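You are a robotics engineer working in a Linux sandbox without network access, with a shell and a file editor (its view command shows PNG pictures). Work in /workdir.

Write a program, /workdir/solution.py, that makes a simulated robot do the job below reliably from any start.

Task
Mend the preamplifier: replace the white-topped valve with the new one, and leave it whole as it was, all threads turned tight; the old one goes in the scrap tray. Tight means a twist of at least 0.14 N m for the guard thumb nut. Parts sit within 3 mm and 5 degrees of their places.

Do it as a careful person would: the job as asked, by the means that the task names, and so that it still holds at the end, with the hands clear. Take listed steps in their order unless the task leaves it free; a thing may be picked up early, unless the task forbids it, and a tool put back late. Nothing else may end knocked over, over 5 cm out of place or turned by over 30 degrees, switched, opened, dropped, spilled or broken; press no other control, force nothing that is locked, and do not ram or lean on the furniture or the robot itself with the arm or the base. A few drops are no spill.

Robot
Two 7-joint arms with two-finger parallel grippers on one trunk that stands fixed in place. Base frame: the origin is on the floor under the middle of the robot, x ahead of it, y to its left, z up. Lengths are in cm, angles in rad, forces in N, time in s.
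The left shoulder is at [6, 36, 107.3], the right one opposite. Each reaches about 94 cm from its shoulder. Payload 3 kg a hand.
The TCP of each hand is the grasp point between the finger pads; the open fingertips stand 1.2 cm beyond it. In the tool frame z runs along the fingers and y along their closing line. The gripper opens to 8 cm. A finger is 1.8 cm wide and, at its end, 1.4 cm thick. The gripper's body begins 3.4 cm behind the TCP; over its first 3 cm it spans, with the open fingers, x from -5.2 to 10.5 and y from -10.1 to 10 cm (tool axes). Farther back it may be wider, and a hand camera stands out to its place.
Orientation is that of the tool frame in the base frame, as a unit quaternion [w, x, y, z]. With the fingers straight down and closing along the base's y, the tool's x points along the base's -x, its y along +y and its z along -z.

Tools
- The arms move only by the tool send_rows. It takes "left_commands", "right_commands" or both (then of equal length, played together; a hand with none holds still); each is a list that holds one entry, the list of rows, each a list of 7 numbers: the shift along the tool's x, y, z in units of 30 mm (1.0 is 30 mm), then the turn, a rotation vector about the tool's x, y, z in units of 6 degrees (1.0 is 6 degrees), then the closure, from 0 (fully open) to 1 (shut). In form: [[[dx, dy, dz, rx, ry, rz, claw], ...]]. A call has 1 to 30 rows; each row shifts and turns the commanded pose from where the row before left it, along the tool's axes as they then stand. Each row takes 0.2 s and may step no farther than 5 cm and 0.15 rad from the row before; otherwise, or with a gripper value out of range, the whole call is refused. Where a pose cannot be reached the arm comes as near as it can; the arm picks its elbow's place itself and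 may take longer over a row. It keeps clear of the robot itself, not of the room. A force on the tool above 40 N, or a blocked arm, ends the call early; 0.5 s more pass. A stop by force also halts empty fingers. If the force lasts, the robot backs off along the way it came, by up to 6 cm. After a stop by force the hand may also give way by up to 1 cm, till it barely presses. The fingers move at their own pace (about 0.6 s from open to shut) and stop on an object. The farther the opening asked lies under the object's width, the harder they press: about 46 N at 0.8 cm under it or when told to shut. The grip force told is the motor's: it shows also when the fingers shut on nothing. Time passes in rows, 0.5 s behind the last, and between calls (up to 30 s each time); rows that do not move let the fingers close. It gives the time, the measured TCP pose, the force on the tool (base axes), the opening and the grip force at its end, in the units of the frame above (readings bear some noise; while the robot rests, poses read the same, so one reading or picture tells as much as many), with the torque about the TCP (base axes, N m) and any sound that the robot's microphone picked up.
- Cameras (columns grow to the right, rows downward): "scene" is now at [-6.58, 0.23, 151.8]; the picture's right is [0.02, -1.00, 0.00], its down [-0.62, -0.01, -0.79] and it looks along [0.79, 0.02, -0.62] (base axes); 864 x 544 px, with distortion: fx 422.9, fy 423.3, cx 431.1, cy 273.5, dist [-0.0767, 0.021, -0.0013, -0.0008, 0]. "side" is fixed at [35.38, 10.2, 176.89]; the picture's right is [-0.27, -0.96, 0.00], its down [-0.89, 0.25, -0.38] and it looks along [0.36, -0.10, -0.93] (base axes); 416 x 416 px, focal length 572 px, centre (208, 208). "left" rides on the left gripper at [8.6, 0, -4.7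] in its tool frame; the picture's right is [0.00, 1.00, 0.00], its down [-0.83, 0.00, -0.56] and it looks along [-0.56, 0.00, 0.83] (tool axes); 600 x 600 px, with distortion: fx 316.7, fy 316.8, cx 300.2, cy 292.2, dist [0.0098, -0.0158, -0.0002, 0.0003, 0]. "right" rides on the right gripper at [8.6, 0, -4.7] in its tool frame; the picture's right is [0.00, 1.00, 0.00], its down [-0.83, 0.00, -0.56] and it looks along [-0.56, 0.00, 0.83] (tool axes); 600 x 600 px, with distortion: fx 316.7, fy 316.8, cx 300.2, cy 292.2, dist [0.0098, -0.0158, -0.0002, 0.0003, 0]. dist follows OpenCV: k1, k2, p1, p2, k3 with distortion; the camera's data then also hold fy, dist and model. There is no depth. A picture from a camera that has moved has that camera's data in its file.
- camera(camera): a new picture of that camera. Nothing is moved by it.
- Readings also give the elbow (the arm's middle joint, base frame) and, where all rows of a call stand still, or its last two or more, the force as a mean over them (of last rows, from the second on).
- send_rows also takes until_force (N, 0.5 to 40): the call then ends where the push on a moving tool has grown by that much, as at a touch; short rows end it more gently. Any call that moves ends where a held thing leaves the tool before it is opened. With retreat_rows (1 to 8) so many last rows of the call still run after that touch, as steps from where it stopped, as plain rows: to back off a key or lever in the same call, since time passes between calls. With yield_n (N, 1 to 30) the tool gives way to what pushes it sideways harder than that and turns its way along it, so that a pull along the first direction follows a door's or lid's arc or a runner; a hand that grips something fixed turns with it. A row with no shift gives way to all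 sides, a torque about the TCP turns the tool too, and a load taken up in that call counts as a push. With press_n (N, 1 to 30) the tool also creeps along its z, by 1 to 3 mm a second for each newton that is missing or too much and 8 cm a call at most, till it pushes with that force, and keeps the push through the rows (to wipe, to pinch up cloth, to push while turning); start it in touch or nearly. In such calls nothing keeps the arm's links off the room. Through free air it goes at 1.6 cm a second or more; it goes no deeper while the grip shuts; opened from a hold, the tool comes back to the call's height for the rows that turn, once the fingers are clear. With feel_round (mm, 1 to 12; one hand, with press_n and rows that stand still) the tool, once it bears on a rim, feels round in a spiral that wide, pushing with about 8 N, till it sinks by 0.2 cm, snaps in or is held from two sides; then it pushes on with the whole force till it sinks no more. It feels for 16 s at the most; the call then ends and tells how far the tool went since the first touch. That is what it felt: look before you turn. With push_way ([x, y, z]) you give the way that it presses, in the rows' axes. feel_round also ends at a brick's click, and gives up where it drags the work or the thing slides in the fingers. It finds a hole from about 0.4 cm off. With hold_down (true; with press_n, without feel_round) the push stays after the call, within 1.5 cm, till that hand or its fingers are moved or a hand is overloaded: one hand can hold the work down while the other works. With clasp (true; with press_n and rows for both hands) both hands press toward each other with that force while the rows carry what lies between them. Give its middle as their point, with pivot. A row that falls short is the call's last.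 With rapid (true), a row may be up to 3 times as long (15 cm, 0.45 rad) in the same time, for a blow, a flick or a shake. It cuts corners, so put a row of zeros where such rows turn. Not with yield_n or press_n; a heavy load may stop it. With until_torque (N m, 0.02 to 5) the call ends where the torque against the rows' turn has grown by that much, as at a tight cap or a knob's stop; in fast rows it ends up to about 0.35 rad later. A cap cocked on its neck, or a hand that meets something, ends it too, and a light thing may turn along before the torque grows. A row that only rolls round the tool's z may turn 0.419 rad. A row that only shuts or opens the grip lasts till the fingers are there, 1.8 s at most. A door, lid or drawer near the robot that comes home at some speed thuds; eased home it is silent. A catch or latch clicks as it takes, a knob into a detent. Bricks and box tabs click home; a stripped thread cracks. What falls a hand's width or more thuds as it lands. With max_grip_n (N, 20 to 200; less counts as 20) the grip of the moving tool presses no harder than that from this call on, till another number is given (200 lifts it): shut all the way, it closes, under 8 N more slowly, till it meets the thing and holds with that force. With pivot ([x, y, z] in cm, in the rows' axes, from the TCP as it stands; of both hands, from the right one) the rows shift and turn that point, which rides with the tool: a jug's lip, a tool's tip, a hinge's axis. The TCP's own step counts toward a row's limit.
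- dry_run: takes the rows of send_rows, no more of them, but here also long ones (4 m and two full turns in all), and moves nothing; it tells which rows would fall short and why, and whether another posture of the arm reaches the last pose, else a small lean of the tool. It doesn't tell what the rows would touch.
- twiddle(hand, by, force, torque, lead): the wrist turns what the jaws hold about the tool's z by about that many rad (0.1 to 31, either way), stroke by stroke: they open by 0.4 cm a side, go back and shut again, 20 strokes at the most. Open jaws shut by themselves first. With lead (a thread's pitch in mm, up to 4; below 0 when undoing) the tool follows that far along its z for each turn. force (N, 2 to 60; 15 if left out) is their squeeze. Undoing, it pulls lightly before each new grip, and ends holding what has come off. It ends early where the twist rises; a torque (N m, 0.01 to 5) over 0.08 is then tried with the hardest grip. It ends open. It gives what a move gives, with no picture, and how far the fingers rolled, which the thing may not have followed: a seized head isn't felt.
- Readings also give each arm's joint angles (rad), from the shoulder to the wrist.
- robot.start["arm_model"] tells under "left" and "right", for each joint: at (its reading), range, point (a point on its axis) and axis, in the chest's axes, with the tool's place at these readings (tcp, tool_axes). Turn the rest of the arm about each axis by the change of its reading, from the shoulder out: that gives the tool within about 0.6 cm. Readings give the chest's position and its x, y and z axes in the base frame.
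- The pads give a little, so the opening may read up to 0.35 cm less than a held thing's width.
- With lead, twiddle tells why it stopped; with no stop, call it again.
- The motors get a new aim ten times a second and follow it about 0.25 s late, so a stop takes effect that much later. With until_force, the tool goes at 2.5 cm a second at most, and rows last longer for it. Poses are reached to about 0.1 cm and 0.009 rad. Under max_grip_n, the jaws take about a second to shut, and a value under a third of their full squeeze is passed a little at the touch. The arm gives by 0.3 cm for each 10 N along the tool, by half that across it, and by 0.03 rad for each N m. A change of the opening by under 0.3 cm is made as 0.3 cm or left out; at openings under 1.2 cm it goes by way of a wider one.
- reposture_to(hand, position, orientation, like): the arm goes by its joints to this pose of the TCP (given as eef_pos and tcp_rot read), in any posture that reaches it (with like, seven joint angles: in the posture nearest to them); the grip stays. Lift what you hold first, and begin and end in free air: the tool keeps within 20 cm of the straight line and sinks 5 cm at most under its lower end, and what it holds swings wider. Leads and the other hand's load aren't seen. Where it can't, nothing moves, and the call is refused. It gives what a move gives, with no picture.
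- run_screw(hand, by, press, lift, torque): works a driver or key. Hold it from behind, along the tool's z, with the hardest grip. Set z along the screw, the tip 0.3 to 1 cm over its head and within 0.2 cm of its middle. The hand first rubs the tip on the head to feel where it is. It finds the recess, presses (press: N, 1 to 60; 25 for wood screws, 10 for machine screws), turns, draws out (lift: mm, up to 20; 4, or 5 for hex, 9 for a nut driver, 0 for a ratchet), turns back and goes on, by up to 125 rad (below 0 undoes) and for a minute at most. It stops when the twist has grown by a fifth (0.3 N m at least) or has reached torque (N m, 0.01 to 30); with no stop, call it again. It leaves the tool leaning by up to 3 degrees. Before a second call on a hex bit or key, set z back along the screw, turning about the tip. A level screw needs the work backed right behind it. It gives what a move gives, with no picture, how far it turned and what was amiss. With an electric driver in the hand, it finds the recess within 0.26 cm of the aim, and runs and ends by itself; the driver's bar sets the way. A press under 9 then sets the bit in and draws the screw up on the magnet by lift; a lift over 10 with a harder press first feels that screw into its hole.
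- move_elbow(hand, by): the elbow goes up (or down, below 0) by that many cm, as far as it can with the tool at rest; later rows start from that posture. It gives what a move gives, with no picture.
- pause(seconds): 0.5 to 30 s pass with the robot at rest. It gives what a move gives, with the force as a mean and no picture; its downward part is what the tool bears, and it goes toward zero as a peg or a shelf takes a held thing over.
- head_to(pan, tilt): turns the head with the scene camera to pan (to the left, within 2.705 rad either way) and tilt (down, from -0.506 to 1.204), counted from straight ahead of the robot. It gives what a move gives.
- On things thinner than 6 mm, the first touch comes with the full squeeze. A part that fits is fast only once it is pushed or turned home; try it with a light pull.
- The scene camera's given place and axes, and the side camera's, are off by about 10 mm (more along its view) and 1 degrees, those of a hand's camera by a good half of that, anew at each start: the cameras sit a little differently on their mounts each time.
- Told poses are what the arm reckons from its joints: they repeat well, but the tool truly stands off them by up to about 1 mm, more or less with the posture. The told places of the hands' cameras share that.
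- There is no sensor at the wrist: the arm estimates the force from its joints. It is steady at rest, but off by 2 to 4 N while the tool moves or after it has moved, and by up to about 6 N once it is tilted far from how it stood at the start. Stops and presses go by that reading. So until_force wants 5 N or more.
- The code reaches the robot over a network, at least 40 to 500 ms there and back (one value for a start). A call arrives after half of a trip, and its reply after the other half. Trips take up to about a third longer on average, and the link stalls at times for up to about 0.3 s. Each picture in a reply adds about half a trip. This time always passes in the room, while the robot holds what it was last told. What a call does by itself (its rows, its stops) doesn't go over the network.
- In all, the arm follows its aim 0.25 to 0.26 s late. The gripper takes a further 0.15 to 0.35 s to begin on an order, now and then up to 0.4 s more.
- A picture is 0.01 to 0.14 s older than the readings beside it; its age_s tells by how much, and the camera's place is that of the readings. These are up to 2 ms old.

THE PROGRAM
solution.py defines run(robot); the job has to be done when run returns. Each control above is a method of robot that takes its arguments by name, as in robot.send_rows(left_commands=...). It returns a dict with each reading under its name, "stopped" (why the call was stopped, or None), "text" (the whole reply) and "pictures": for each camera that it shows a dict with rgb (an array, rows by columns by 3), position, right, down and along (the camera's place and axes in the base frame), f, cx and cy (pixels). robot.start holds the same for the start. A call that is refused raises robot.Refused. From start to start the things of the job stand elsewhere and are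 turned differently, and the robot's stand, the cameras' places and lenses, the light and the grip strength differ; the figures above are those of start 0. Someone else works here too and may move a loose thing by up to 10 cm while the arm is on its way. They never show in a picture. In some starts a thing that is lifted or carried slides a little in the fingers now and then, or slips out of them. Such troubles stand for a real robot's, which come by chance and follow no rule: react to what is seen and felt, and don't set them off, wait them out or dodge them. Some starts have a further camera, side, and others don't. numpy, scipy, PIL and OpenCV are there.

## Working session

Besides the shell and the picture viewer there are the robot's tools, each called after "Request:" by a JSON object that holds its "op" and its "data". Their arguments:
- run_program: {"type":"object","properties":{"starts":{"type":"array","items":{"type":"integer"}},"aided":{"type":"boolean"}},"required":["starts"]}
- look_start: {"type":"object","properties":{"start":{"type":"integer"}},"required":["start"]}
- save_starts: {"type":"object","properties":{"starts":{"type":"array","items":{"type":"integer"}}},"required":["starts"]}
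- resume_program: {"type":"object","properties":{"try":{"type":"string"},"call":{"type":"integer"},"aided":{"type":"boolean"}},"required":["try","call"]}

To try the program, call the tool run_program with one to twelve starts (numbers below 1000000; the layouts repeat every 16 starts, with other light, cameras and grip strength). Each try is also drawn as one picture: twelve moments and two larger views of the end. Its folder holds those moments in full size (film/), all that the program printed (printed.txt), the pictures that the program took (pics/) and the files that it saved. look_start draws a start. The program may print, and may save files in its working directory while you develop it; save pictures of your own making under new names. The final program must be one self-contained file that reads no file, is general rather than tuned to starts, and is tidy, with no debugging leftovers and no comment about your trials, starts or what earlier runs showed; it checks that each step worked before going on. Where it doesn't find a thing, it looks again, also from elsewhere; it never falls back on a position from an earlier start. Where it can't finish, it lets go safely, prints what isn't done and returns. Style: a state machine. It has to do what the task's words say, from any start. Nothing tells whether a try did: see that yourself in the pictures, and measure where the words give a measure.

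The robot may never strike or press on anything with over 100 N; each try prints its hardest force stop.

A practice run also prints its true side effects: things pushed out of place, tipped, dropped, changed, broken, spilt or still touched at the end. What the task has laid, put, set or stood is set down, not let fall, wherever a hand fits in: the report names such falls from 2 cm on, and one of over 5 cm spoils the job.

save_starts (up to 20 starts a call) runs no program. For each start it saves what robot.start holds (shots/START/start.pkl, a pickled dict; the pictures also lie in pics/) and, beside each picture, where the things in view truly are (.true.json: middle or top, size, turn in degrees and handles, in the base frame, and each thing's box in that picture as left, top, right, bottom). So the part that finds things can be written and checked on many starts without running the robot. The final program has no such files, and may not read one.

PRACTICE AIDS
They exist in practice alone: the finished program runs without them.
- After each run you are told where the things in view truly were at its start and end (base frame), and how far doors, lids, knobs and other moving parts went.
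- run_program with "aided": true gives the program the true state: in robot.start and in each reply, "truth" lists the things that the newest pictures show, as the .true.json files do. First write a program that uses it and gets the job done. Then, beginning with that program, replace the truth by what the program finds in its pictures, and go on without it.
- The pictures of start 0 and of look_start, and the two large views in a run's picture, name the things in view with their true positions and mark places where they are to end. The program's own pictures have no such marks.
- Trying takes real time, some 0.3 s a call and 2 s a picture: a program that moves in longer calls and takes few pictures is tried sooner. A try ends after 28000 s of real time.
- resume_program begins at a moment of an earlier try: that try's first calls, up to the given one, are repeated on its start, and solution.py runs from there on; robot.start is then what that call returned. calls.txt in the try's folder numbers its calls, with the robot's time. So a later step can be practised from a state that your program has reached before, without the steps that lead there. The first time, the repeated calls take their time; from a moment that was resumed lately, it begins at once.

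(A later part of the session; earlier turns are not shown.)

```bash
cd /workdir && cat src/40_room.py; sed -n 1,230p src/50_skills.py
```

```text
# ---------------------------------------------------------------- the bench and the free air above it

ROOMY = 2.2


def thin_out(P, size):
    """One point for each occupied cell, and how many fell in it."""
    _, cell, counts = np.unique(np.floor(P / size).astype(int) @ (1, 2000, 4000000), return_inverse=True, return_counts=True)
    return np.column_stack([np.bincount(cell, P[:, k]) for k in range(3)]) / counts[:, None], counts


def without_specks(P, link=2.0, least=25):
    """The points that belong to a cluster of some size."""
    pairs = KDTree(P).query_pairs(link, output_type="ndarray")
    cluster = connected_components(coo_matrix((np.ones(len(pairs)), pairs.T), (len(P),) * 2), directed=False)[1]
    return P[np.bincount(cluster)[cluster] >= least]


def extent(values):
    """Where values that lie densely begin and end; short dense runs don't count."""
    cell = (np.floor(values) - np.floor(values.min())).astype(int)
    counts = np.bincount(cell)
    dense = np.flatnonzero(binary_opening(counts > 0.45 * np.percentile(counts, 80), np.ones(7)))
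    if not len(dense):
        raise Trouble("the bench is not in sight")
    return [np.median(values[cell == k]) for k in dense[[0, -1]]]


def gaps(groups, poses, P):
    """For each pose, the least distance from the points to each group of shapes there (6 at the most)."""
    least = np.full((len(groups), len(poses)), 6.0)
    corners = [carry(T, skin(shapes, 9))[..., None].astype(np.float32) for shapes, T in groups]
    bounds = [(Q.min(0) - 3, Q.max(0) + 3) for Q in corners]
    P = P.astype(np.float32)
    for first in range(0, len(poses) if len(P) else 0, 40):
        T = poses[first:first + 40].astype(np.float32)
        near = P[((P > T[:, :3, 3].min(0) - 30) & (P < T[:, :3, 3].max(0) + 30)).all(1)]
        local = T[:, :3, :3].swapaxes(1, 2) @ (near.T - T[:, :3, 3:])
        for row, body, (lo, hi) in zip(least, groups, bounds):
            which, point = np.nonzero(((local > lo) & (local < hi)).all(1))
            np.minimum.at(row, first + which, distance([body], local[which, :, point]))
    return least


class Room:
    """What stands where: the bench, the job's parts, and everything else as a cloud of points."""

    def __init__(self, arms, parts):
        self.arms, self.parts = arms, parts
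        self.height, self.corners, self.wood, self.clutter = 0.0, None, np.zeros((0, 3)), np.zeros((0, 3))
        self.whim, self.dice = 0.0, np.random.default_rng(0)

    def load(self, arm):
        return next((part for part in self.parts if part.parent is arm), None)

    def burden(self, arm):
        """The shapes of the hand's load and their pose in the hand, or None."""
        part = self.load(arm)
        return part and (part.kind.shapes, part.local)

    def bodies(self, but=()):
        """The parts that are known to stand somewhere."""
        return [part.body for part in self.parts if part.known and part.parent not in self.arms and part not in but]

    def chart(self, pairs, views, height=None):
        """Learns the bench and what stands on it from stereo pairs; the views weed out points in thin air."""
        P, counts = thin_out(np.vstack([stereo(*pair) for pair in pairs]), 1.0)
        P = P[(counts > 2) & (P[:, 2] > 45) & (P[:, 2] < 130)]
        if len(P) < 500:
            raise Trouble("the bench is not in sight")
        if height is None:
            levels = np.arange(45, 115, 0.25)
            height = levels[np.argmax([(np.abs(P[:, 2] - z) < 0.6).sum() for z in levels])]
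        flat = thin_out(P[np.abs(P[:, 2] - height) < 1.0] * (1, 1, 0), 1.0)[0] + height * EZ
        front = extent(flat[:, 0])[0]
        right, left = extent(flat[flat[:, 0] < front + 14, 1])
        self.height, self.corners = height, np.array([(front, right), (np.percentile(flat[:, 0], 99), left)])
        self.wood = flat[self.inset(flat) > 0]
        for arm in self.arms:
            arm.elbow_room = max(abs(arm.shoulder[1]) + 9, (arm.side * self.corners[:, 1]).max() - 9.5)
        P = P[P[:, 2] > height + 1.6]
        P = P[distance(self.bodies(), P) > 2.0]
        for view in views:
            view.sort_colours(self.wood, self.bodies())
            bare = view.tint("wood", P, lambda image: cv2.erode(image, np.ones((7, 7), np.uint8))) > 0.8
            P = P[~(view.shows(P) & bare)]
        self.clutter = without_specks(P) if len(P) else P

    def inset(self, P):
        """How far inside the bench's edges the points lie."""
        return np.minimum(P[..., :2] - self.corners[0], self.corners[1] - P[..., :2]).min(-1)

    def places(self, step, margin=0.0):
        return lattice(*[np.arange(lo + margin, hi - margin, step) for lo, hi in self.corners.T], [self.height])

    def vacant(self, places):
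        """Which of the places have nothing tall standing on them."""
        tall = self.clutter[np.abs(self.clutter[:, 2] - self.height - 7.5) < 2.5]
        return KDTree(tall[:, :2]).query_ball_point(places[:, :2], 2.0, return_length=True) < 5

    def ledges(self, but):
        """Places on the flat tops of the parts."""
        tops = [carry(T, lattice(*[np.arange(lo + 0.25, hi, 0.5) for lo, hi in zip(s.lo[:2], s.hi)], [s.hi[2]]))
                for shapes, T in self.bodies(but) for s in shapes if isinstance(s, Box) and T[2, 2] > 0.9]
        return np.vstack([np.zeros((0, 3)), *tops])

    def obstacles(self, arm, spare=()):
        skins = [carry(part.pose, part.kind.skin) for part in self.parts
                 if part.placed and part.parent is not arm and part not in spare]
        hands = [carry(other.pose, np.vstack([HAND_SKIN, skin(finger_shapes(other.gap), 1.0)]))
                 for other in self.arms if other is not arm and other not in spare]
        return np.vstack([self.clutter, *skins, *hands])

    def clearance(self, arm, poses, gap, load=None, spare=()):
        """How far the hand, its fingers and its load (shapes, pose in the hand) keep from everything, at each pose."""
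        groups = [(HAND, np.eye(4)), (finger_shapes(gap), np.eye(4))] + ([load] if load else [])
        least = gaps(groups, poses, self.obstacles(arm, spare))
        for row, (shapes, T) in zip(least, groups):
            P = poses[:, :3, :3] @ carry(T, skin(shapes, 3)).T + poses[:, :3, 3:]
            row[:] = np.minimum(row, np.minimum(P[:, 2] - self.height, arm.side_room - arm.side * P[:, 1]).min(1))
        return least

    def forearm_room(self, arm, forearms):
        P = self.obstacles(arm, self.arms)
        near = KDTree(P).query(forearms, distance_upper_bound=12)[0] if len(P) else np.inf
        return np.minimum(near, forearms[..., 2] - self.height).min(1) - 7.0

    def ease(self, arm, poses, gap, lift, spare=(), joint_room=0.45):
        """Rates poses that the hand comes down to from `lift` above: up to 3 where all is roomy, -inf where it can't.

        `whim` blurs the ratings, so that a step that keeps failing is tried in other ways.
        """
        poses, rating = np.array(poses), np.full(len(poses), -np.inf)
        near = np.flatnonzero(np.linalg.norm(poses[:, :3, 3] - 21 * poses[:, :3, 2] - arm.shoulder, axis=1) < 81)
        free = np.full((2, len(near)), 6.0)
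        for up in np.linspace(0, lift, 3 if lift else 1):
            free = np.minimum(free, self.clearance(arm, raised(poses[near], up), gap, spare=spare))
            good = (free[0] > 0.4) & (free[1] > 0.05)
            near, free = near[good], free[:, good]
        if len(near):
            room, forearms = arm.reach(poses[near], lift)
            merit = 1.5 * np.minimum(free[0] / 2.5, 1) + 0.5 * np.minimum(free[1], 1) + np.minimum(room / joint_room, 1)
            rating[near] = np.where((room > 0.13) & (self.forearm_room(arm, forearms) > 0.5), merit, -np.inf)
        return rating + self.whim * self.dice.uniform(-1, 1, len(rating))

    def escape(self, arm, T, load, spare):
        """The small shifts that lead from a tight pose to where there is room, beginning with the pose itself."""
        steps, poses = unit(lattice((0, -1, 1), (0, -1, 1), (0, 1))), [T]
        for _ in range(9):
            trials = pose(steps) @ poses[-1]
            free = np.minimum(self.clearance(arm, trials, arm.gap, load, spare), ROOMY + 0.3)
            best = (free.min(0) + 0.3 * free.sum(0) + 0.1 * steps[:, 2]).argmax()
            if free[:, 0].min() > ROOMY or best == 0:
                break
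            poses.append(trials[best])
        return poses

    def wriggle(self, arm):
        """Small shifts and turns that give the hand and the joints more room."""
        dice, load = np.random.default_rng(0), self.burden(arm)
        poses, q = [arm.pose], arm.reading("joint angles")
        for _ in range(14):
            trials = poses[-1] @ twist(dice.uniform(-1, 1, (150, 6)) * np.repeat((1.0, 0.06), 3) * np.sign(np.arange(150))[:, None])
            postures, room, forearms = arm.chain.step(np.tile(q, (150, 1)), trials)
            free = np.minimum(self.clearance(arm, trials, arm.gap, load), 4)
            merit = (free.min(0) + 0.3 * free.sum(0) + 12 * np.minimum(room, 0.5) + 0.1 * trials[:, 2, 3]
                     + np.minimum(self.forearm_room(arm, forearms), 3) + np.minimum(arm.elbow_room - 3 - arm.side * forearms[:, 0, 1], 0))
            best = np.where((free >= np.minimum(free[:, :1], 1.0)).all(0), merit, -np.inf).argmax()
            poses, q = [*poses, trials[best]], postures[best]
        return poses[1:]

    def overhang(self, poses):
        """How much nearer to the bench's edge, or beyond it, a way goes than its ends are."""
        inset = np.minimum(self.inset(poses[:, :3, 3]), 4)
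        return min(inset[0], inset[-1]) - inset.min()

    def route(self, arm, goal, spare=()):
        """The shortest of many detours to the goal on which the arm stays clear of things and of its joints' ends.

        A load is kept over the bench where that can be done.
        """
        load, q = self.burden(arm), arm.reading("joint angles")
        (*out, start), (*back_in, goal) = (self.escape(arm, T, load, spare) for T in (arm.pose, goal))
        ends = self.clearance(arm, np.array([start, goal]), arm.gap, load, spare)
        a, b, spin = start[:3, 3], goal[:3, 3], swing(start, goal)[1]
        least, most = arm.chain.spin_range(q)
        laps = [n for n in (-1, 0, 1) if least - 1.2 < spin + 2 * np.pi * n < most + 1.2]
        detours = [[]]
        for up, back in itertools.product((0, 3, 7, 12, 18, 26), (0, 5, 12, 22)):
            high = [np.r_[p[:2] + back * unit(arm.shoulder[:2] - p[:2]), min(max(a[2], b[2]) + up, 126)] for p in (a, b)]
            detours += [[(high[0], 0), (high[1], 1)], [(high[0], 0), (high[0], 1), (high[1], 1)],
                        [(high[0], 0), (high[1], 0), (high[1], 1)], [((high[0] + high[1]) / 2, 0.5)]]
            if back:
                detours.append([(a + 4 * EZ, 0), (high[0], 0), (high[1], 1), (b + 4 * EZ, 1)])
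        ways = sorted((path(start, goal, via, n) for via in detours for n in laps),
                      key=lambda legs: sum(map(len, legs)) + (5 * self.overhang(np.concatenate(legs)) if load else 0))
        rooms = {}
        for wanted in (ROOMY, 1.0):
            for k, legs in enumerate(ways):
                poses = np.concatenate(legs)
                if k not in rooms:
                    rooms[k] = self.clearance(arm, poses, arm.gap, load, spare)
                needed = np.full(rooms[k].shape, wanted)
                for end, part in zip(ends.T, (slice(len(legs[0])), slice(-len(legs[-1]), None))):
                    needed[:, part] = np.minimum(needed[:, part], end[:, None] - 0.25)
                if (rooms[k] >= needed).all():
                    poses = [*out[1:], start, *poses, *back_in[::-1]][0 if out else 1:]
                    _, room, forearms, _ = arm.trace(poses, q)
                    least = np.where(np.arange(len(room)) < 8, np.clip(room[0] - 0.02, 0, 0.07), 0.07)
                    if (room >= least).all() and self.forearm_room(arm, forearms).min() > 0:
                        return poses
                    rooms[k][:] = -np.inf
        return None


# ---------------------------------------------------------------- looking, taking and putting


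class Grip(NamedTuple):
    """A way to hold a part: the hand's pose in the part's frame, and the width between the fingers.

    The fingers come down `slack` wider than that, and off that pose by `askew` where room is scarce.
    A grip that turns a part over tells as `rest` how it sets the part down.
    """
    pose: np.ndarray
    width: float
    cost: float = 0.0
    slack: float = 1.8
    askew: np.ndarray = np.eye(4)
    rest: np.ndarray = None

    @property
    def opening(self):
        return self.width + self.slack

    @property
    def approach(self):
        return self.pose @ self.askew


class Pinch:
    """A family of grips on a part as it rests: the pads meet between two points, with the hand at one of the yaws.

    A row of numbers picks one: the yaw, the share of the way between the points, the hand's lean and roll, where the
    part sits across and along the pads, and by what angle and distance the fingers come down askew.
    """

    def __init__(self, kind, width, a, b, yaws, roll=0, skew=7):
        self.kind, self.width, self.ends, self.yaws = kind, width, np.array([a, b], float), yaws
        self.low, self.high = np.array([(0, 0, -45, -roll, -0.5, 0.1, -skew, -0.4), (0, 1, 80, roll, 0.5, 0.85, skew, 0.4)])
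        self.samples = self.grips(np.array([(yaw, share, lean, 0, 0, 0.4, 0, 0) for yaw in yaws[::1 + len(yaws) // 12]
                                            for share, lean in ((0.5, 0), (0.15, 30), (0.85, 30))]))

    def grips(self, rows):
        yaw, share, lean, roll, across, short, skew, aside = rows.T
        upright = pose(self.ends[0] + np.outer(share, self.ends[1] - self.ends[0])) @ turn(EZ, yaw)
        hands = upright @ turn(EX, roll) @ turn(EY, lean) @ DOWN @ pose(np.outer(across, EX) - np.outer(short, EZ))
        lowest = lambda P: (hands[:, 2, :3] @ P.T).min(1) + hands[:, 2, 3]
        hands[:, 2, 3] += np.maximum(0, 0.15 - lowest(skin(finger_shapes(self.width), 9)))
        steep = lowest(HAND_SKIN) < 0.5
        rests = turn(EZ, yaw) @ turn(EY, np.clip(lean, -15, 45) - lean) @ turn(EZ, -yaw) @ self.kind.rest
        costs = np.abs(rows[:, 1:] - (0.5, 0, 0, 0, 0.3, 0, 0)) @ (0.2, 0.004, 0.01, 0.8, 0.6, 0.03, 0.6) + 0.5 * steep
        return [Grip(T, self.width, cost, 0.8, askew, rest if tipped else None) for T, cost, askew, rest, tipped
                in zip(inv(self.kind.rest) @ hands, costs, turn(EZ, skew) @ pose(np.outer(aside, EY)), rests, steep)]


class Socket(NamedTuple):
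    """How a part goes home: the depth that it sinks, and how it is turned (degrees) for each try."""
    depth: float
    turns: tuple = (0, 0, 0)


class Replan(Trouble):
    """Things have changed, and the step has to be thought out anew."""


def from_above(height, width, yaws=range(0, 360, 15), cost=0.0):
    return [Grip(shift(z=height) @ turn(EZ, yaw) @ DOWN, width, cost) for yaw in yaws]


def all_round(T, step=15):
    return [T @ turn(EZ, yaw) for yaw in range(0, 360, step)]


class Worker:
    """The two arms at the bench, with what they can do to any part."""

    def __init__(self, robot, parts):
        readings = dict(robot.start)
        self.arms = [Arm(robot, name, readings) for name in ("left", "right")]
        self.room = Room(self.arms, parts)
        self.grips, self.way_out = {}, None

    def other(self, arm):
        return self.arms[1 - self.arms.index(arm)]

    def nearest_arm(self, p):
        return min(self.arms, key=lambda arm: np.linalg.norm(arm.shoulder - p))

    def riders(self, part):
        return [rider for rider in self.room.parts if rider.parent is part]

    # ------------------------------------------------------------ moving about

    def travel(self, arm, goal, alone=True):
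        """Takes the hand to a pose through free air; with `alone`, the other hand makes room first."""
        if alone and apart(self.other(arm).pose, self.other(arm).home)[0] > 3:
            self.go_home(self.other(arm))
        if self.room.clearance(arm, goal[None], arm.gap, self.room.burden(arm)).min() < -0.2:
            raise Trouble(f"the {arm.name} hand has no room where it is to go")
        poses = self.room.route(arm, goal)
        if poses is None and (goal is arm.home or self.room.load(arm)):
            arm.play(self.room.wriggle(arm), until_force=2 * TOUCH)
            poses = self.room.route(arm, goal)
        if poses is None and goal is not arm.home:
            self.go_home(arm)
            poses = self.room.route(arm, goal)
        if poses is None:
            raise Trouble(f"the {arm.name} arm has no free way")
        arm.follow(poses)
        far, angle = apart(arm.pose, goal)
        if far > 1.0 or angle > 3:
            raise Trouble(f"the {arm.name} arm fell short by {far:.1f} cm and {angle:.0f} degrees")

    def go_home(self, arm):
        self.travel(arm, arm.home, alone=False)
        if not self.room.load(arm) and np.abs(arm.reading("joint angles") - arm.home_joints).max() > 0.5:
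            x, y, z, w = Rotation.from_matrix(arm.home[:3, :3]).as_quat()
            arm.call("reposture_to", hand=arm.name, position=arm.home[:3, 3].tolist(), orientation=[w, x, y, z],
                     like=arm.home_joints.tolist())

    def back_out(self):
        """Leaves a tight place by the way the hand came in."""
        if self.way_out:
            (arm, place), self.way_out = self.way_out, None
            arm.move(pose(place, arm.pose[:3, :3]), cm=1.0)

    # ------------------------------------------------------------ looking

    def look(self, arm):
        """Takes a picture; it also shows how the hand's load sits in the fingers."""
        view = arm.picture()
        view.masks.append(self.other(arm).body)
        self.check_hold(arm, view)
        view.masks += [part.body for part in self.room.parts if part.parent in self.arms]
        view.sort_colours(self.room.wood, self.room.bodies())
        return view

    def gaze(self, arm, target, yaw, far=24.0, tilt=0.0, roll=0.0):
        """Looks at a point with the hand at about that yaw and tilt. Gives the view, or None if no pose will do."""
        outward, poses, costs = turn(EZ, heading(target - arm.shoulder)), [], []
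        for more, farther, aside in itertools.product((0, 12, 24, 36), (0, 4, 9), (0, -20, 20)):
            lean = outward @ turn(EY, -tilt - more) @ turn(EX, roll) @ inv(outward)
            poses.append(pose(target) @ lean @ turn(EZ, yaw + aside) @ DOWN @ pose(-carry(MOUNT, (0, 0, far + farther))))
            costs.append(more / 40 + farther / 15 + abs(aside) / 40)
        rating = self.room.ease(arm, poses, arm.gap, 0, [self.other(arm)]) - costs
        clear = self.room.clearance(arm, np.array(poses), arm.gap, self.room.burden(arm), [self.other(arm)])
        rating[clear.min(0) < 1.5] = -np.inf
        if rating.max() == -np.inf:
            return None
        self.travel(arm, poses[rating.argmax()])
        return self.look(arm)

    def vantage(self, arm, part):
        """A pose a short straight move away from which the camera sees enough of a part past the fingers and their load."""
        T, load = arm.pose, self.room.burden(arm)
        moves = carry(turn(EZ, heading((T @ MOUNT)[:3, 2])), lattice((0, -2, -4, -7, -10, 3), (0, -5, 5), (0, 3, -1)))
        poses = pose(moves) @ T
        P = (carry(part.pose, part.kind.skin[::3]) - poses[:, None, :3, 3]) @ T[:3, :3]
        Q = carry(inv(MOUNT), P)
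        covered = hidden([(PALM + finger_shapes(arm.gap), np.eye(4)), load], MOUNT[:3, 3], P)
        share = ((np.abs(Q[..., :2]) < 0.85 * Q[..., 2:]).all(-1) & ~covered).mean(1)
        free = np.min([self.room.clearance(arm, pose(u * moves) @ T, arm.gap, load) for u in (0.3, 0.65, 1)], (0, 1))
        _, room, forearms = arm.chain.step(np.tile(arm.reading("joint angles"), (len(poses), 1)), poses)
        margins = np.array([free - 1.5, room - 0.1, self.room.forearm_room(arm, forearms), arm.elbow_room - arm.side * forearms[:, 0, 1]])
        rating = np.minimum(share, 0.6) - 0.012 * np.linalg.norm(moves, axis=1)
        return poses[np.where((margins >= np.minimum(margins[:, :1], 0)).all(0), rating, -np.inf).argmax()]

    def measure(self, views, part, spread=0.4, riders=(), rise=0.0):
        """Fits a standing part to the views. Gives its pose and how much of its outline the views bear out.

        `rise` allows for the camera's height being off, which would throw a close view out sideways.
        """
        group = [part, *riders]
        move, support = fit(views, [member.body for member in group], pose(part.middle),
                            (spread, spread, rise, 0, 0, 0 if part.kind.round else 8 * spread), self.room.bodies(group))
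        return raised(move @ part.pose, -move[2, 3]), support

    def confirm(self, views, part, wanted=False):
        """Whether a part is still where it was; None if the views can't tell."""
        riders = self.riders(part)
        alike = resemblance(views, part.kind, part.pose, self.room.bodies([part, *riders]), [rider.body for rider in riders])
        if alike is None and not wanted:
            return None
        T, support = self.measure(views, part, riders=riders)
        close = np.linalg.norm(views[0].eye[:3, 3] - part.middle) < 17
        if support * max(0.8 if alike is None else alike, 0.6 if close else 0.25) ** 0.5 > 0.3:
            part.pose = T
            return True
        return None if not wanted and alike > 0.35 else False

    def seek(self, views, part, radius=None, least=0.47):
        """Searches the views for a part, within `radius` of where it was or wherever the bench is free.

        One that has fallen may lie on another part, have toppled or be propped up on something.
        """
        places, riders = self.room.places(0.5), self.riders(part)
        if part.dropped:
            places = np.vstack([places, self.room.ledges([part])])
        places = places[np.linalg.norm((places - part.middle)[:, :2], axis=1) < radius if radius else self.room.vacant(places)]
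        others, carried = self.room.bodies([part, *riders]), [(rider.kind.shapes, rider.local) for rider in riders]
        find = lambda kind: (kind, *search(views, kind, places, others, carried, 12 if part.dropped and not kind.propped else 7))
        finds = list(map(find, part.kinds if part.dropped else [part.kind]))
        if part.dropped and radius and max(rating for *_, rating in finds) < 0.62:
            finds += map(find, PROPPED.get(part.kinds[0], ()))
        kind, T, rating = max(finds, key=lambda found: found[2])
        part.lost = rating < least
        if not part.lost:
            part.kind, part.pose = kind, T @ kind.nearest_likeness(T, part.local)
        return not part.lost

    def review(self, arm, wanted=None, view=None):
        """Brings all that a picture shows close by up to date."""
        view, moved = view or self.look(arm), []
        for part in self.room.parts:
            near = part.parent is None and part.known and np.linalg.norm(part.middle - view.eye[:3, 3]) < 35
            if near or part is wanted:
                before = part.middle
                if self.confirm([view], part, part is wanted) is False:
                    part.lost = part.dropped or not self.seek([view], part, 14)
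                if part.lost or np.linalg.norm(part.middle - before) > 1.0:
                    moved.append(part.name)
        if moved:
            raise Replan(f"not where it was: the {', the '.join(moved)}")
        return view

    def take_stock(self, centre, views=()):
        """Looks the bench over till every loose part is accounted for, or all the ways to look are used up."""
        loose, views = [part for part in self.room.parts if part.parent is None], list(views)
        for yaw, least in ((0, 0.47), (50, 0.44), (-50, 0.38)):
            for dy in (22, -22) if yaw or not views else ():
                lost = [part.middle for part in loose if part.lost and part.placed]
                target = centre + (0, dy, 0) if not (yaw and lost) else lost[0] * (1, 1, 0) + (0, dy / 4, self.room.height)
                arm = self.nearest_arm(target + (0, dy / 2, 0))
                views.append(self.gaze(arm, target, yaw * arm.side, 32, 10))
```

```bash
cd /workdir && sed -n 231,570p src/50_skills.py
```

```text
            views = [view for view in views if view]
            for part in loose:
                if views and not part.lost and self.confirm(views, part) is False:
                    part.lost = True
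            for part in loose:
                if views and part.lost and part.placed:
                    self.seek(views, part, 18, least)
                if views and part.lost and (yaw or not part.placed):
                    self.seek(views, part, None, least)
            if not any(part.lost for part in loose):
                break

    def look_below(self, part, seats):
        """Looks closely where a part fell: it may have gone into one of the seats (a part, and a pose on that)."""
        spot, arm = part.middle, self.nearest_arm(part.middle)
        seats = [(base, local) for base, local in seats if np.linalg.norm((carry(base.pose, local[:3, 3]) - spot)[:2]) < 3]
        target = carry(seats[0][0].pose @ seats[0][1], part.kind.middle) if seats else spot
        views = list(filter(None, [self.gaze(arm, target, yaw * arm.side, 21) for yaw in (0, -70)]))
        for base, local in seats if views else ():
            T = base.pose @ local
            move, support = fit(views, [(part.kind.shapes, T)], T, (0.1, 0.1, 0.2, 0, 0, 0), self.room.bodies())
            if support > 0.42 and np.linalg.norm(move[:3, 3]) < 0.45:
                part.attach(base, T @ part.kind.nearest_likeness(T, part.pose))
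                break
        return views

    def need(self, *parts):
        missing = [part.base.name for part in parts if not part.known]
        if missing:
            raise Trouble(f"not to be found: the {', the '.join(missing)}")

    def drop(self, part):
        """Notes that a part has fallen, to somewhere below where it was."""
        spot, part.kind = part.middle, part.kinds[0]
        rest = part.kind.rest
        part.attach(None, pose((spot - carry(rest, part.kind.middle)) * (1, 1, 0) + self.room.height * EZ) @ rest)
        part.lost = part.dropped = True

    def check_hold(self, arm, view=None):
        """Makes sure that the hand still has its load and, with a view, measures how that sits in the fingers."""
        part = self.room.load(arm)
        if part is None:
            return
        if arm.gap < self.grips[part].width - 0.7:
            self.drop(part)
            raise Replan(f"the {part.name} slipped out of the fingers")
        if view is not None:
            part.local = pose(self.slide(arm, part, view)) @ part.local
            part.pull = arm.down

    def slide(self, arm, part, view):
        """How far a load has slid along the finger pads. It goes the way it is pulled now, or was when last seen."""
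        axes, best = frame((0, 0, 0), np.cross(EY, arm.down), EY, arm.down), (0.25, np.zeros(3))
        ways = [arm.down] + [part.pull] * (between(arm.down, part.pull) > 20)
        for guess in [np.zeros(3), *(far * way for way in ways for far in (0.7, 1.4, 2.1))]:
            about = arm.pose @ pose(guess) @ axes
            move, support = fit([view], [(part.kind.shapes, arm.pose @ pose(guess) @ part.local)], about,
                                (0.1, 0.1, 0.3, 1.5, 1.5, 1.5), self.room.bodies())
            slid = (inv(arm.pose @ axes) @ move @ about)[:3, 3]
            best = max(best, (support - 0.12 * guess.any(), slid), key=lambda option: option[0])
        return carry(axes, best[1] * (np.abs(best[1]) > (0.35, np.inf, 0.22)))

    def holds(self, part, grips):
        """Whether a part is in a hand by one of the grips."""
        return part.parent in self.arms and any(self.grips[part] is grip for grip in grips)

    def has_slid(self, part):
        """How far a held part is from where it was gripped."""
        return np.linalg.norm((part.local @ self.grips[part].pose)[:3, 3])

    # ------------------------------------------------------------ taking

    def rate(self, arm, part, poses, grips, lift, joint_room=0.45):
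        """How easily the arm gets at the part with each grip (rows), were it at each of the poses (columns)."""
        rating = np.full((len(grips), len(poses)), -np.inf)
        for opening in {grip.opening for grip in grips}:
            rows = [k for k, grip in enumerate(grips) if grip.opening == opening]
            hands = np.concatenate([np.array(poses) @ grips[k].approach for k in rows])
            rating[rows] = self.room.ease(arm, hands, opening, lift, [part, self.other(arm)], joint_room).reshape(len(rows), -1)
        return rating

    def suit(self, part, poses, ways):
        """How easily a part could be taken in the best of the ways (an arm and its grips), were it at each of the poses."""
        return np.max([self.rate(arm, part, poses, [grip], 4)[0] - grip.cost for arm, grips in ways for grip in grips], 0)

    def choose(self, part, grips, goals=(), arms=None, lifts=(4, 4), joint_room=0.45):
        """The best arm and grip to take a part with, such that it can be put at one of the goals; or None."""
        self.need(part)
        best = -np.inf, None
        for arm in arms or self.arms:
            taking = self.rate(arm, part, [part.pose], grips, lifts[0], joint_room)[:, 0]
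            usable = [grip for grip, rating in zip(grips, taking) if rating > -np.inf]
            taking = taking[taking > -np.inf]
            putting = self.rate(arm, part, goals, usable, lifts[1]).max(1) if len(goals) else taking
            for grip, a, b in zip(usable, taking, putting):
                effort = grip.cost + 0.002 * sum(apart(arm.pose, part.pose @ grip.pose)) + 0.1 * self.arms.index(arm)
                best = max(best, (min(a, b) + 0.3 * max(a, b) - effort, (arm, grip)), key=lambda option: option[0])
        return best[1]

    def roomiest(self, arm, part, pinches):
        """Searches the families for the grips that keep farthest from what lies round a part."""
        dice, grips = self.room.dice, []
        for pinch in pinches:
            tried = dice.uniform(pinch.low, pinch.high, (1600, 8))
            tried[:, 0] = dice.choice(pinch.yaws, 1600)
            for scatter in (0.1, 0.05, 0.02, 0.0):
                found = pinch.grips(tried)
                hands, costs = part.pose @ np.array([grip.approach for grip in found]), np.array([grip.cost for grip in found])
                free = lambda poses: self.room.clearance(arm, poses, found[0].opening, spare=[part, *self.arms])
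                hand, fingers = np.minimum(free(hands), free(raised(hands, 3)))
                hand = np.minimum(hand, gaps([(HAND, np.eye(4))], hands, carry(part.pose, part.kind.skin))[0] + 0.2)
                merit = np.minimum(np.minimum(hand - 0.4, fingers), 0.4) + 0.05 * np.minimum(hand, 2.5) - 0.15 * costs
                best = np.argsort(-merit)[:300]
                room, forearms = arm.reach(hands[best], 3)
                best = best[np.argsort(-merit[best] + (room < 0.15) + (self.room.forearm_room(arm, forearms) < 0.5))[:30]]
                change = dice.normal(0, scatter, (300, 8)) * (pinch.high - pinch.low)
                tried = np.repeat(tried[best], 10, 0)
                tried[:, 1:] = np.clip(tried + change, pinch.low, pinch.high)[:, 1:]
            grips += [found[k] for k in best if hand[k] > 0.4]
        return grips + [grip._replace(cost=grip.cost - 0.5, slack=1.8, askew=np.eye(4)) for grip in grips]

    def reach_for(self, arm, part, grip, lift=4):
        """Brings the open fingers round a part. Where they come near the bench, they feel for it and keep just off it."""
        arm.jaws(grip.opening)
        self.travel(arm, raised(part.pose @ grip.approach, lift))
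        view = self.review(arm, part.base)
        if part.parent:
            T, support = self.measure([view], part, 0.15)
            if support > 0.25:
                part.pose = T
        arm.settle(raised(part.pose @ grip.approach, lift))
        self.way_out = arm, arm.pose[:3, 3]
        arm.creep(part.pose @ grip.approach)
        views = [self.look(arm)] + ([view] if grip.slack > 1 else [])
        T, support = self.measure(views, part, 0.12 if grip.slack > 1 else 0.3, rise=0.1)
        if support < 0.2:
            raise Trouble(f"the {part.name} is not between the fingers")
        part.pose = T
        hand = part.pose @ grip.pose if grip.slack > 1 else arm.pose
        if carry(hand, skin(finger_shapes(grip.opening), 9))[:, 2].min() < self.room.height + 0.3:
            arm.feel(raised(hand, -0.2), 0.1)
            hand = raised(hand, max(0, arm.pose[2, 3] + 0.2 - hand[2, 3]))
            arm.move(hand)
        arm.settle(hand)

    def close_on(self, arm, part, grip):
        """Shuts the fingers, which square the part up between them."""
        arm.jaws(0)
        if abs(arm.gap - grip.width) > 0.45:
            gap = arm.gap
            arm.jaws(grip.opening)
            raise Trouble(f"the fingers shut to {gap:.1f} cm, which is not the {part.name}")
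        off = inv(arm.pose) @ part.pose @ grip.pose
        part.attach(arm, arm.pose @ twist(np.r_[off[:3, 3] * (1, 0, 1), rotvec(off) * EY]) @ inv(grip.pose))
        self.grips[part], part.kind, part.pull = grip, part.kind.level, arm.down

    def lift(self, arm, height):
        """Draws the load straight up, gently at first."""
        start, self.way_out = arm.pose, (arm, arm.pose[:3, 3] + height * EZ)
        arm.move(raised(start, min(height, 2.4)), cm=0.3)
        self.way_out = None
        if height > 2.4:
            arm.move(raised(start, height), cm=1.0)
        self.look(arm)

    def take(self, part, grips, goals=(), arms=None, lifts=(4, 4)):
        """Gets a part into a hand, unless it is there. Gives the arm, or None if no grip will do."""
        if part.parent in self.arms:
            return part.parent
        choice = self.choose(part, grips, goals, arms, lifts)
        if choice is None:
            return None
        arm, grip = choice
        self.reach_for(arm, part, grip, min(lifts[0], 5))
        self.close_on(arm, part, grip)
        self.lift(arm, lifts[0])
        return arm

    # ------------------------------------------------------------ putting

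    def best_goal(self, part, goals, lift, costs=0.0, joint_room=0.45):
        arm, hands = part.parent, np.array(goals) @ inv(part.local)
        turning = np.array([apart(arm.pose, hand)[1] for hand in hands])
        rating = self.room.ease(arm, hands, self.grips[part].opening, lift, [self.other(arm)], joint_room) - costs - 0.002 * turning
        return goals[rating.argmax()] if rating.max() > -np.inf else None

    def let_go(self, part, parent, T, lift):
        arm = part.parent
        arm.jaws(self.grips[part].opening)
        part.attach(parent, T)
        self.way_out = arm, arm.pose[:3, 3] + lift * EZ
        self.back_out()

    def free_place(self, part, rest, keep_from, merit):
        """The best pose at which to set a held part down on the bench, or None."""
        arm, places = part.parent, self.room.places(2.0, 2.5)
        places = places[np.linalg.norm(places - arm.shoulder, axis=1) < 88]
        goals = np.concatenate([pose(places) @ turn(EZ, yaw) @ rest for yaw in range(0, 360, 30)])
        free = gaps([(part.kind.shapes, np.eye(4))], goals, self.room.obstacles(arm, self.arms))[0]
        corners = goals[:, None, :3, :3] @ skin(part.kind.shapes, 20)[..., None]
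        inset = self.room.inset(corners[..., 0] + goals[:, None, :3, 3]).min(1)
        costs = (0.015 * np.linalg.norm(goals[:, :3, 3] - part.middle, axis=1) - np.minimum(free, 4) / 2 - np.minimum(inset, 4.5) / 3
                 + sum(np.maximum(0, room - np.linalg.norm((goals[:, :3, 3] - p)[:, :2], axis=1)) / 3 for p, room in keep_from))
        order = [k for k in np.argsort(costs) if free[k] > 1.0 and inset[k] > 0.8]
        for first in range(0, len(order), 400):
            some = order[first:first + 400]
            goal = self.best_goal(part, raised(goals[some], 0.15), 4, costs[some] - (merit(goals[some]) if merit else 0))
            if goal is not None:
                return raised(goal, -0.15)
        return None

    def park(self, part, keep_from=(), merit=None):
        """Sets a held part down on a free place of the bench.

        `keep_from` lists points with the room that they need, and `merit` rates poses for what is to come.
        """
        arm, rest = part.parent, self.grips[part].rest
        goal = None if rest is None else self.free_place(part, resting(rest, part.kind.skin), keep_from, None)
        turned = goal is not None
        if not turned:
            goal = self.free_place(part, part.kind.rest, keep_from, merit)
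        if goal is None:
            raise Trouble(f"there is no room to set the {part.name} down")
        self.travel(arm, raised(goal @ inv(part.local), 4))
        view = self.review(arm)
        under = np.vstack([part.kind.border(goal), carry(goal, part.kind.skin) * (1, 1, 0) + self.room.height * EZ])
        under = under[view.shows(under, self.room.bodies())]
        if len(under) > 10 and view.tint("wood", under, lambda image: cv2.dilate(image, np.ones((13, 13)))).mean() < 0.8:
            raise Trouble(f"the place for the {part.name} is not free")
        self.way_out = arm, arm.pose[:3, 3]
        arm.creep(raised(goal @ inv(part.local), 0.7))
        self.set_down(part, goal)
        self.let_go(part, None, pose((part.pose[:3, 3] - goal[:3, 3]) * (1, 1, 0)) @ goal, 4)
        if turned:
            self.drop(part)

    def set_down(self, part, goal):
        arm = part.parent
        for _ in range(3):
            touched = arm.feel(raised(goal @ inv(part.local), -0.6), 0.15)
            self.check_hold(arm)
            if not touched or part.pose[2, 3] - goal[2, 3] < 0.3:
                return
            self.look(arm)
        raise Trouble(f"the {part.name} does not come down to its place")

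    def line_up(self, part, base, local, height):
        """Looks at `base` afresh and holds a part at a height over its place there."""
        arm = part.parent
        hand = lambda: base.pose @ local @ inv(part.local)
        self.travel(arm, raised(hand(), height + 1.6))
        arm.settle(self.vantage(arm, base), 0.5)
        T, support = self.measure([self.review(arm, base)], base, 0.1)
        if support > 0.3:
            base.pose = T
        arm.settle(raised(hand(), height + 1.6), 0.5)
        self.way_out = arm, arm.pose[:3, 3]
        arm.settle(raised(hand(), height), 0.06)

    def sink(self, part, goal, within):
        """Lowers a held part; where it lands on a rim, it feels round for the way in. Tells whether it went down."""
        arm = part.parent
        height = lambda: part.pose[2, 3] - goal[2, 3]
        for _ in range(4):
            before = height()
            arm.feel(raised(arm.pose, -height() - 0.5))
            for step in (lambda: arm.press(8, 5), lambda: self.look(arm), lambda: arm.press(9, 2, feel_round=4)):
                self.check_hold(arm)
                if height() < within:
                    return True
                step()
            self.check_hold(arm)
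            if height() < within or height() > before - 0.25:
                break
        return height() < within

    def feel_in(self, part, base, local, socket):
        """Lowers a held part into its place on `base`, and gives its pose there."""
        self.need(base)
        for yaw in socket.turns:
            self.line_up(part, base, local @ turn(EZ, yaw), socket.depth + 0.4)
            if self.sink(part, base.pose @ local, min(socket.depth / 2, 0.5)):
                return base.pose @ local
            self.back_out()
        raise Trouble(f"the {part.name} does not go into its place")

    def snap_home(self, part, forces):
        """Pushes a held part straight down till its push fit takes."""
        arm = part.parent
        for force in forces:
            arm.press(force, 8)
            if "snap" in arm.readings["text"]:
                return
        raise Trouble(f"the {part.name} does not snap home")

    def plan_drag(self, arm, part, grips, bearings):
        """How to bear on a part and where to draw it, such that one of the grips gains room: (rating, bearing, move)."""
        spare, shares = [part, *self.arms], np.linspace(0, 1, 5)
        rating = self.rate(arm, part, [part.pose], bearings, 2)[:, 0] - [bearing.cost for bearing in bearings]
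        bearings = [bearings[k] for k in np.argsort(-rating)[:40] if rating[k] > -np.inf]
        if not bearings:
            return -np.inf, None, None
        moves = np.vstack([circle((0, 0, 0), far, far / 3.5)[0] for far in (2, 3.5, 5)])
        things = self.room.obstacles(arm, spare)
        free = [gaps([(part.kind.shapes, np.eye(4))], pose(u * moves) @ part.pose, things)[0] for u in shares]
        inset = self.room.inset(carry(part.pose, part.kind.skin) + np.vstack([moves, 0 * EX])[:, None]).min(1)
        room = [self.room.clearance(arm, pose(moves) @ part.pose @ grip.pose, grip.opening, spare=spare) for grip in grips]
        room = np.minimum(np.array(room), 1.2).sum(1)
        gain = (room.max(0) + room.mean(0)) / 3 + np.minimum(inset[:-1], 3) / 8 - 0.03 * np.linalg.norm(moves, axis=1)
        gain[(np.min(free, 0) < np.minimum(free[0], 0.4) - 0.15) | (inset[:-1] < min(1, inset[-1]))] = -np.inf
        rating = np.min([self.rate(arm, part, pose(u * moves) @ part.pose, bearings, 2) for u in shares[::2]], 0) / 2 + 2 * gain
        rating -= [[bearing.cost] for bearing in bearings]
        row, column = np.unravel_index(rating.argmax(), rating.shape)
        return rating.max(), bearings[row], moves[column]

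    def drag(self, part, grips, bearings):
        """Bears on a hemmed-in part with the fingertips and draws it to where one of the grips has room."""
        rating, bearing, move, arm = max(((*self.plan_drag(arm, part, grips, bearings), arm) for arm in self.arms),
                                         key=lambda plan: plan[0])
        if rating == -np.inf:
            raise Trouble(f"the {part.name} can't be reached")
        hand = lambda height: raised(part.pose @ bearing.pose, height)
        arm.jaws(bearing.opening)
        self.travel(arm, hand(2))
        self.review(arm, part)
        arm.settle(hand(2))
        self.way_out = arm, arm.pose[:3, 3]
        arm.creep(hand(0.5))
        arm.feel(hand(-0.9), 0.1)
        arm.press(7, 3)
        height = arm.pose[2, 3]
        for _ in range(5):
            if arm.pose[2, 3] > height - 0.4:
                arm.press(7, 5, move / 5)
        part.pose, part.lost = pose(move) @ part.pose, True
        self.way_out = arm, np.r_[arm.pose[:2, 3], height + 2]
        self.back_out()
        arm.jaws(5)
```

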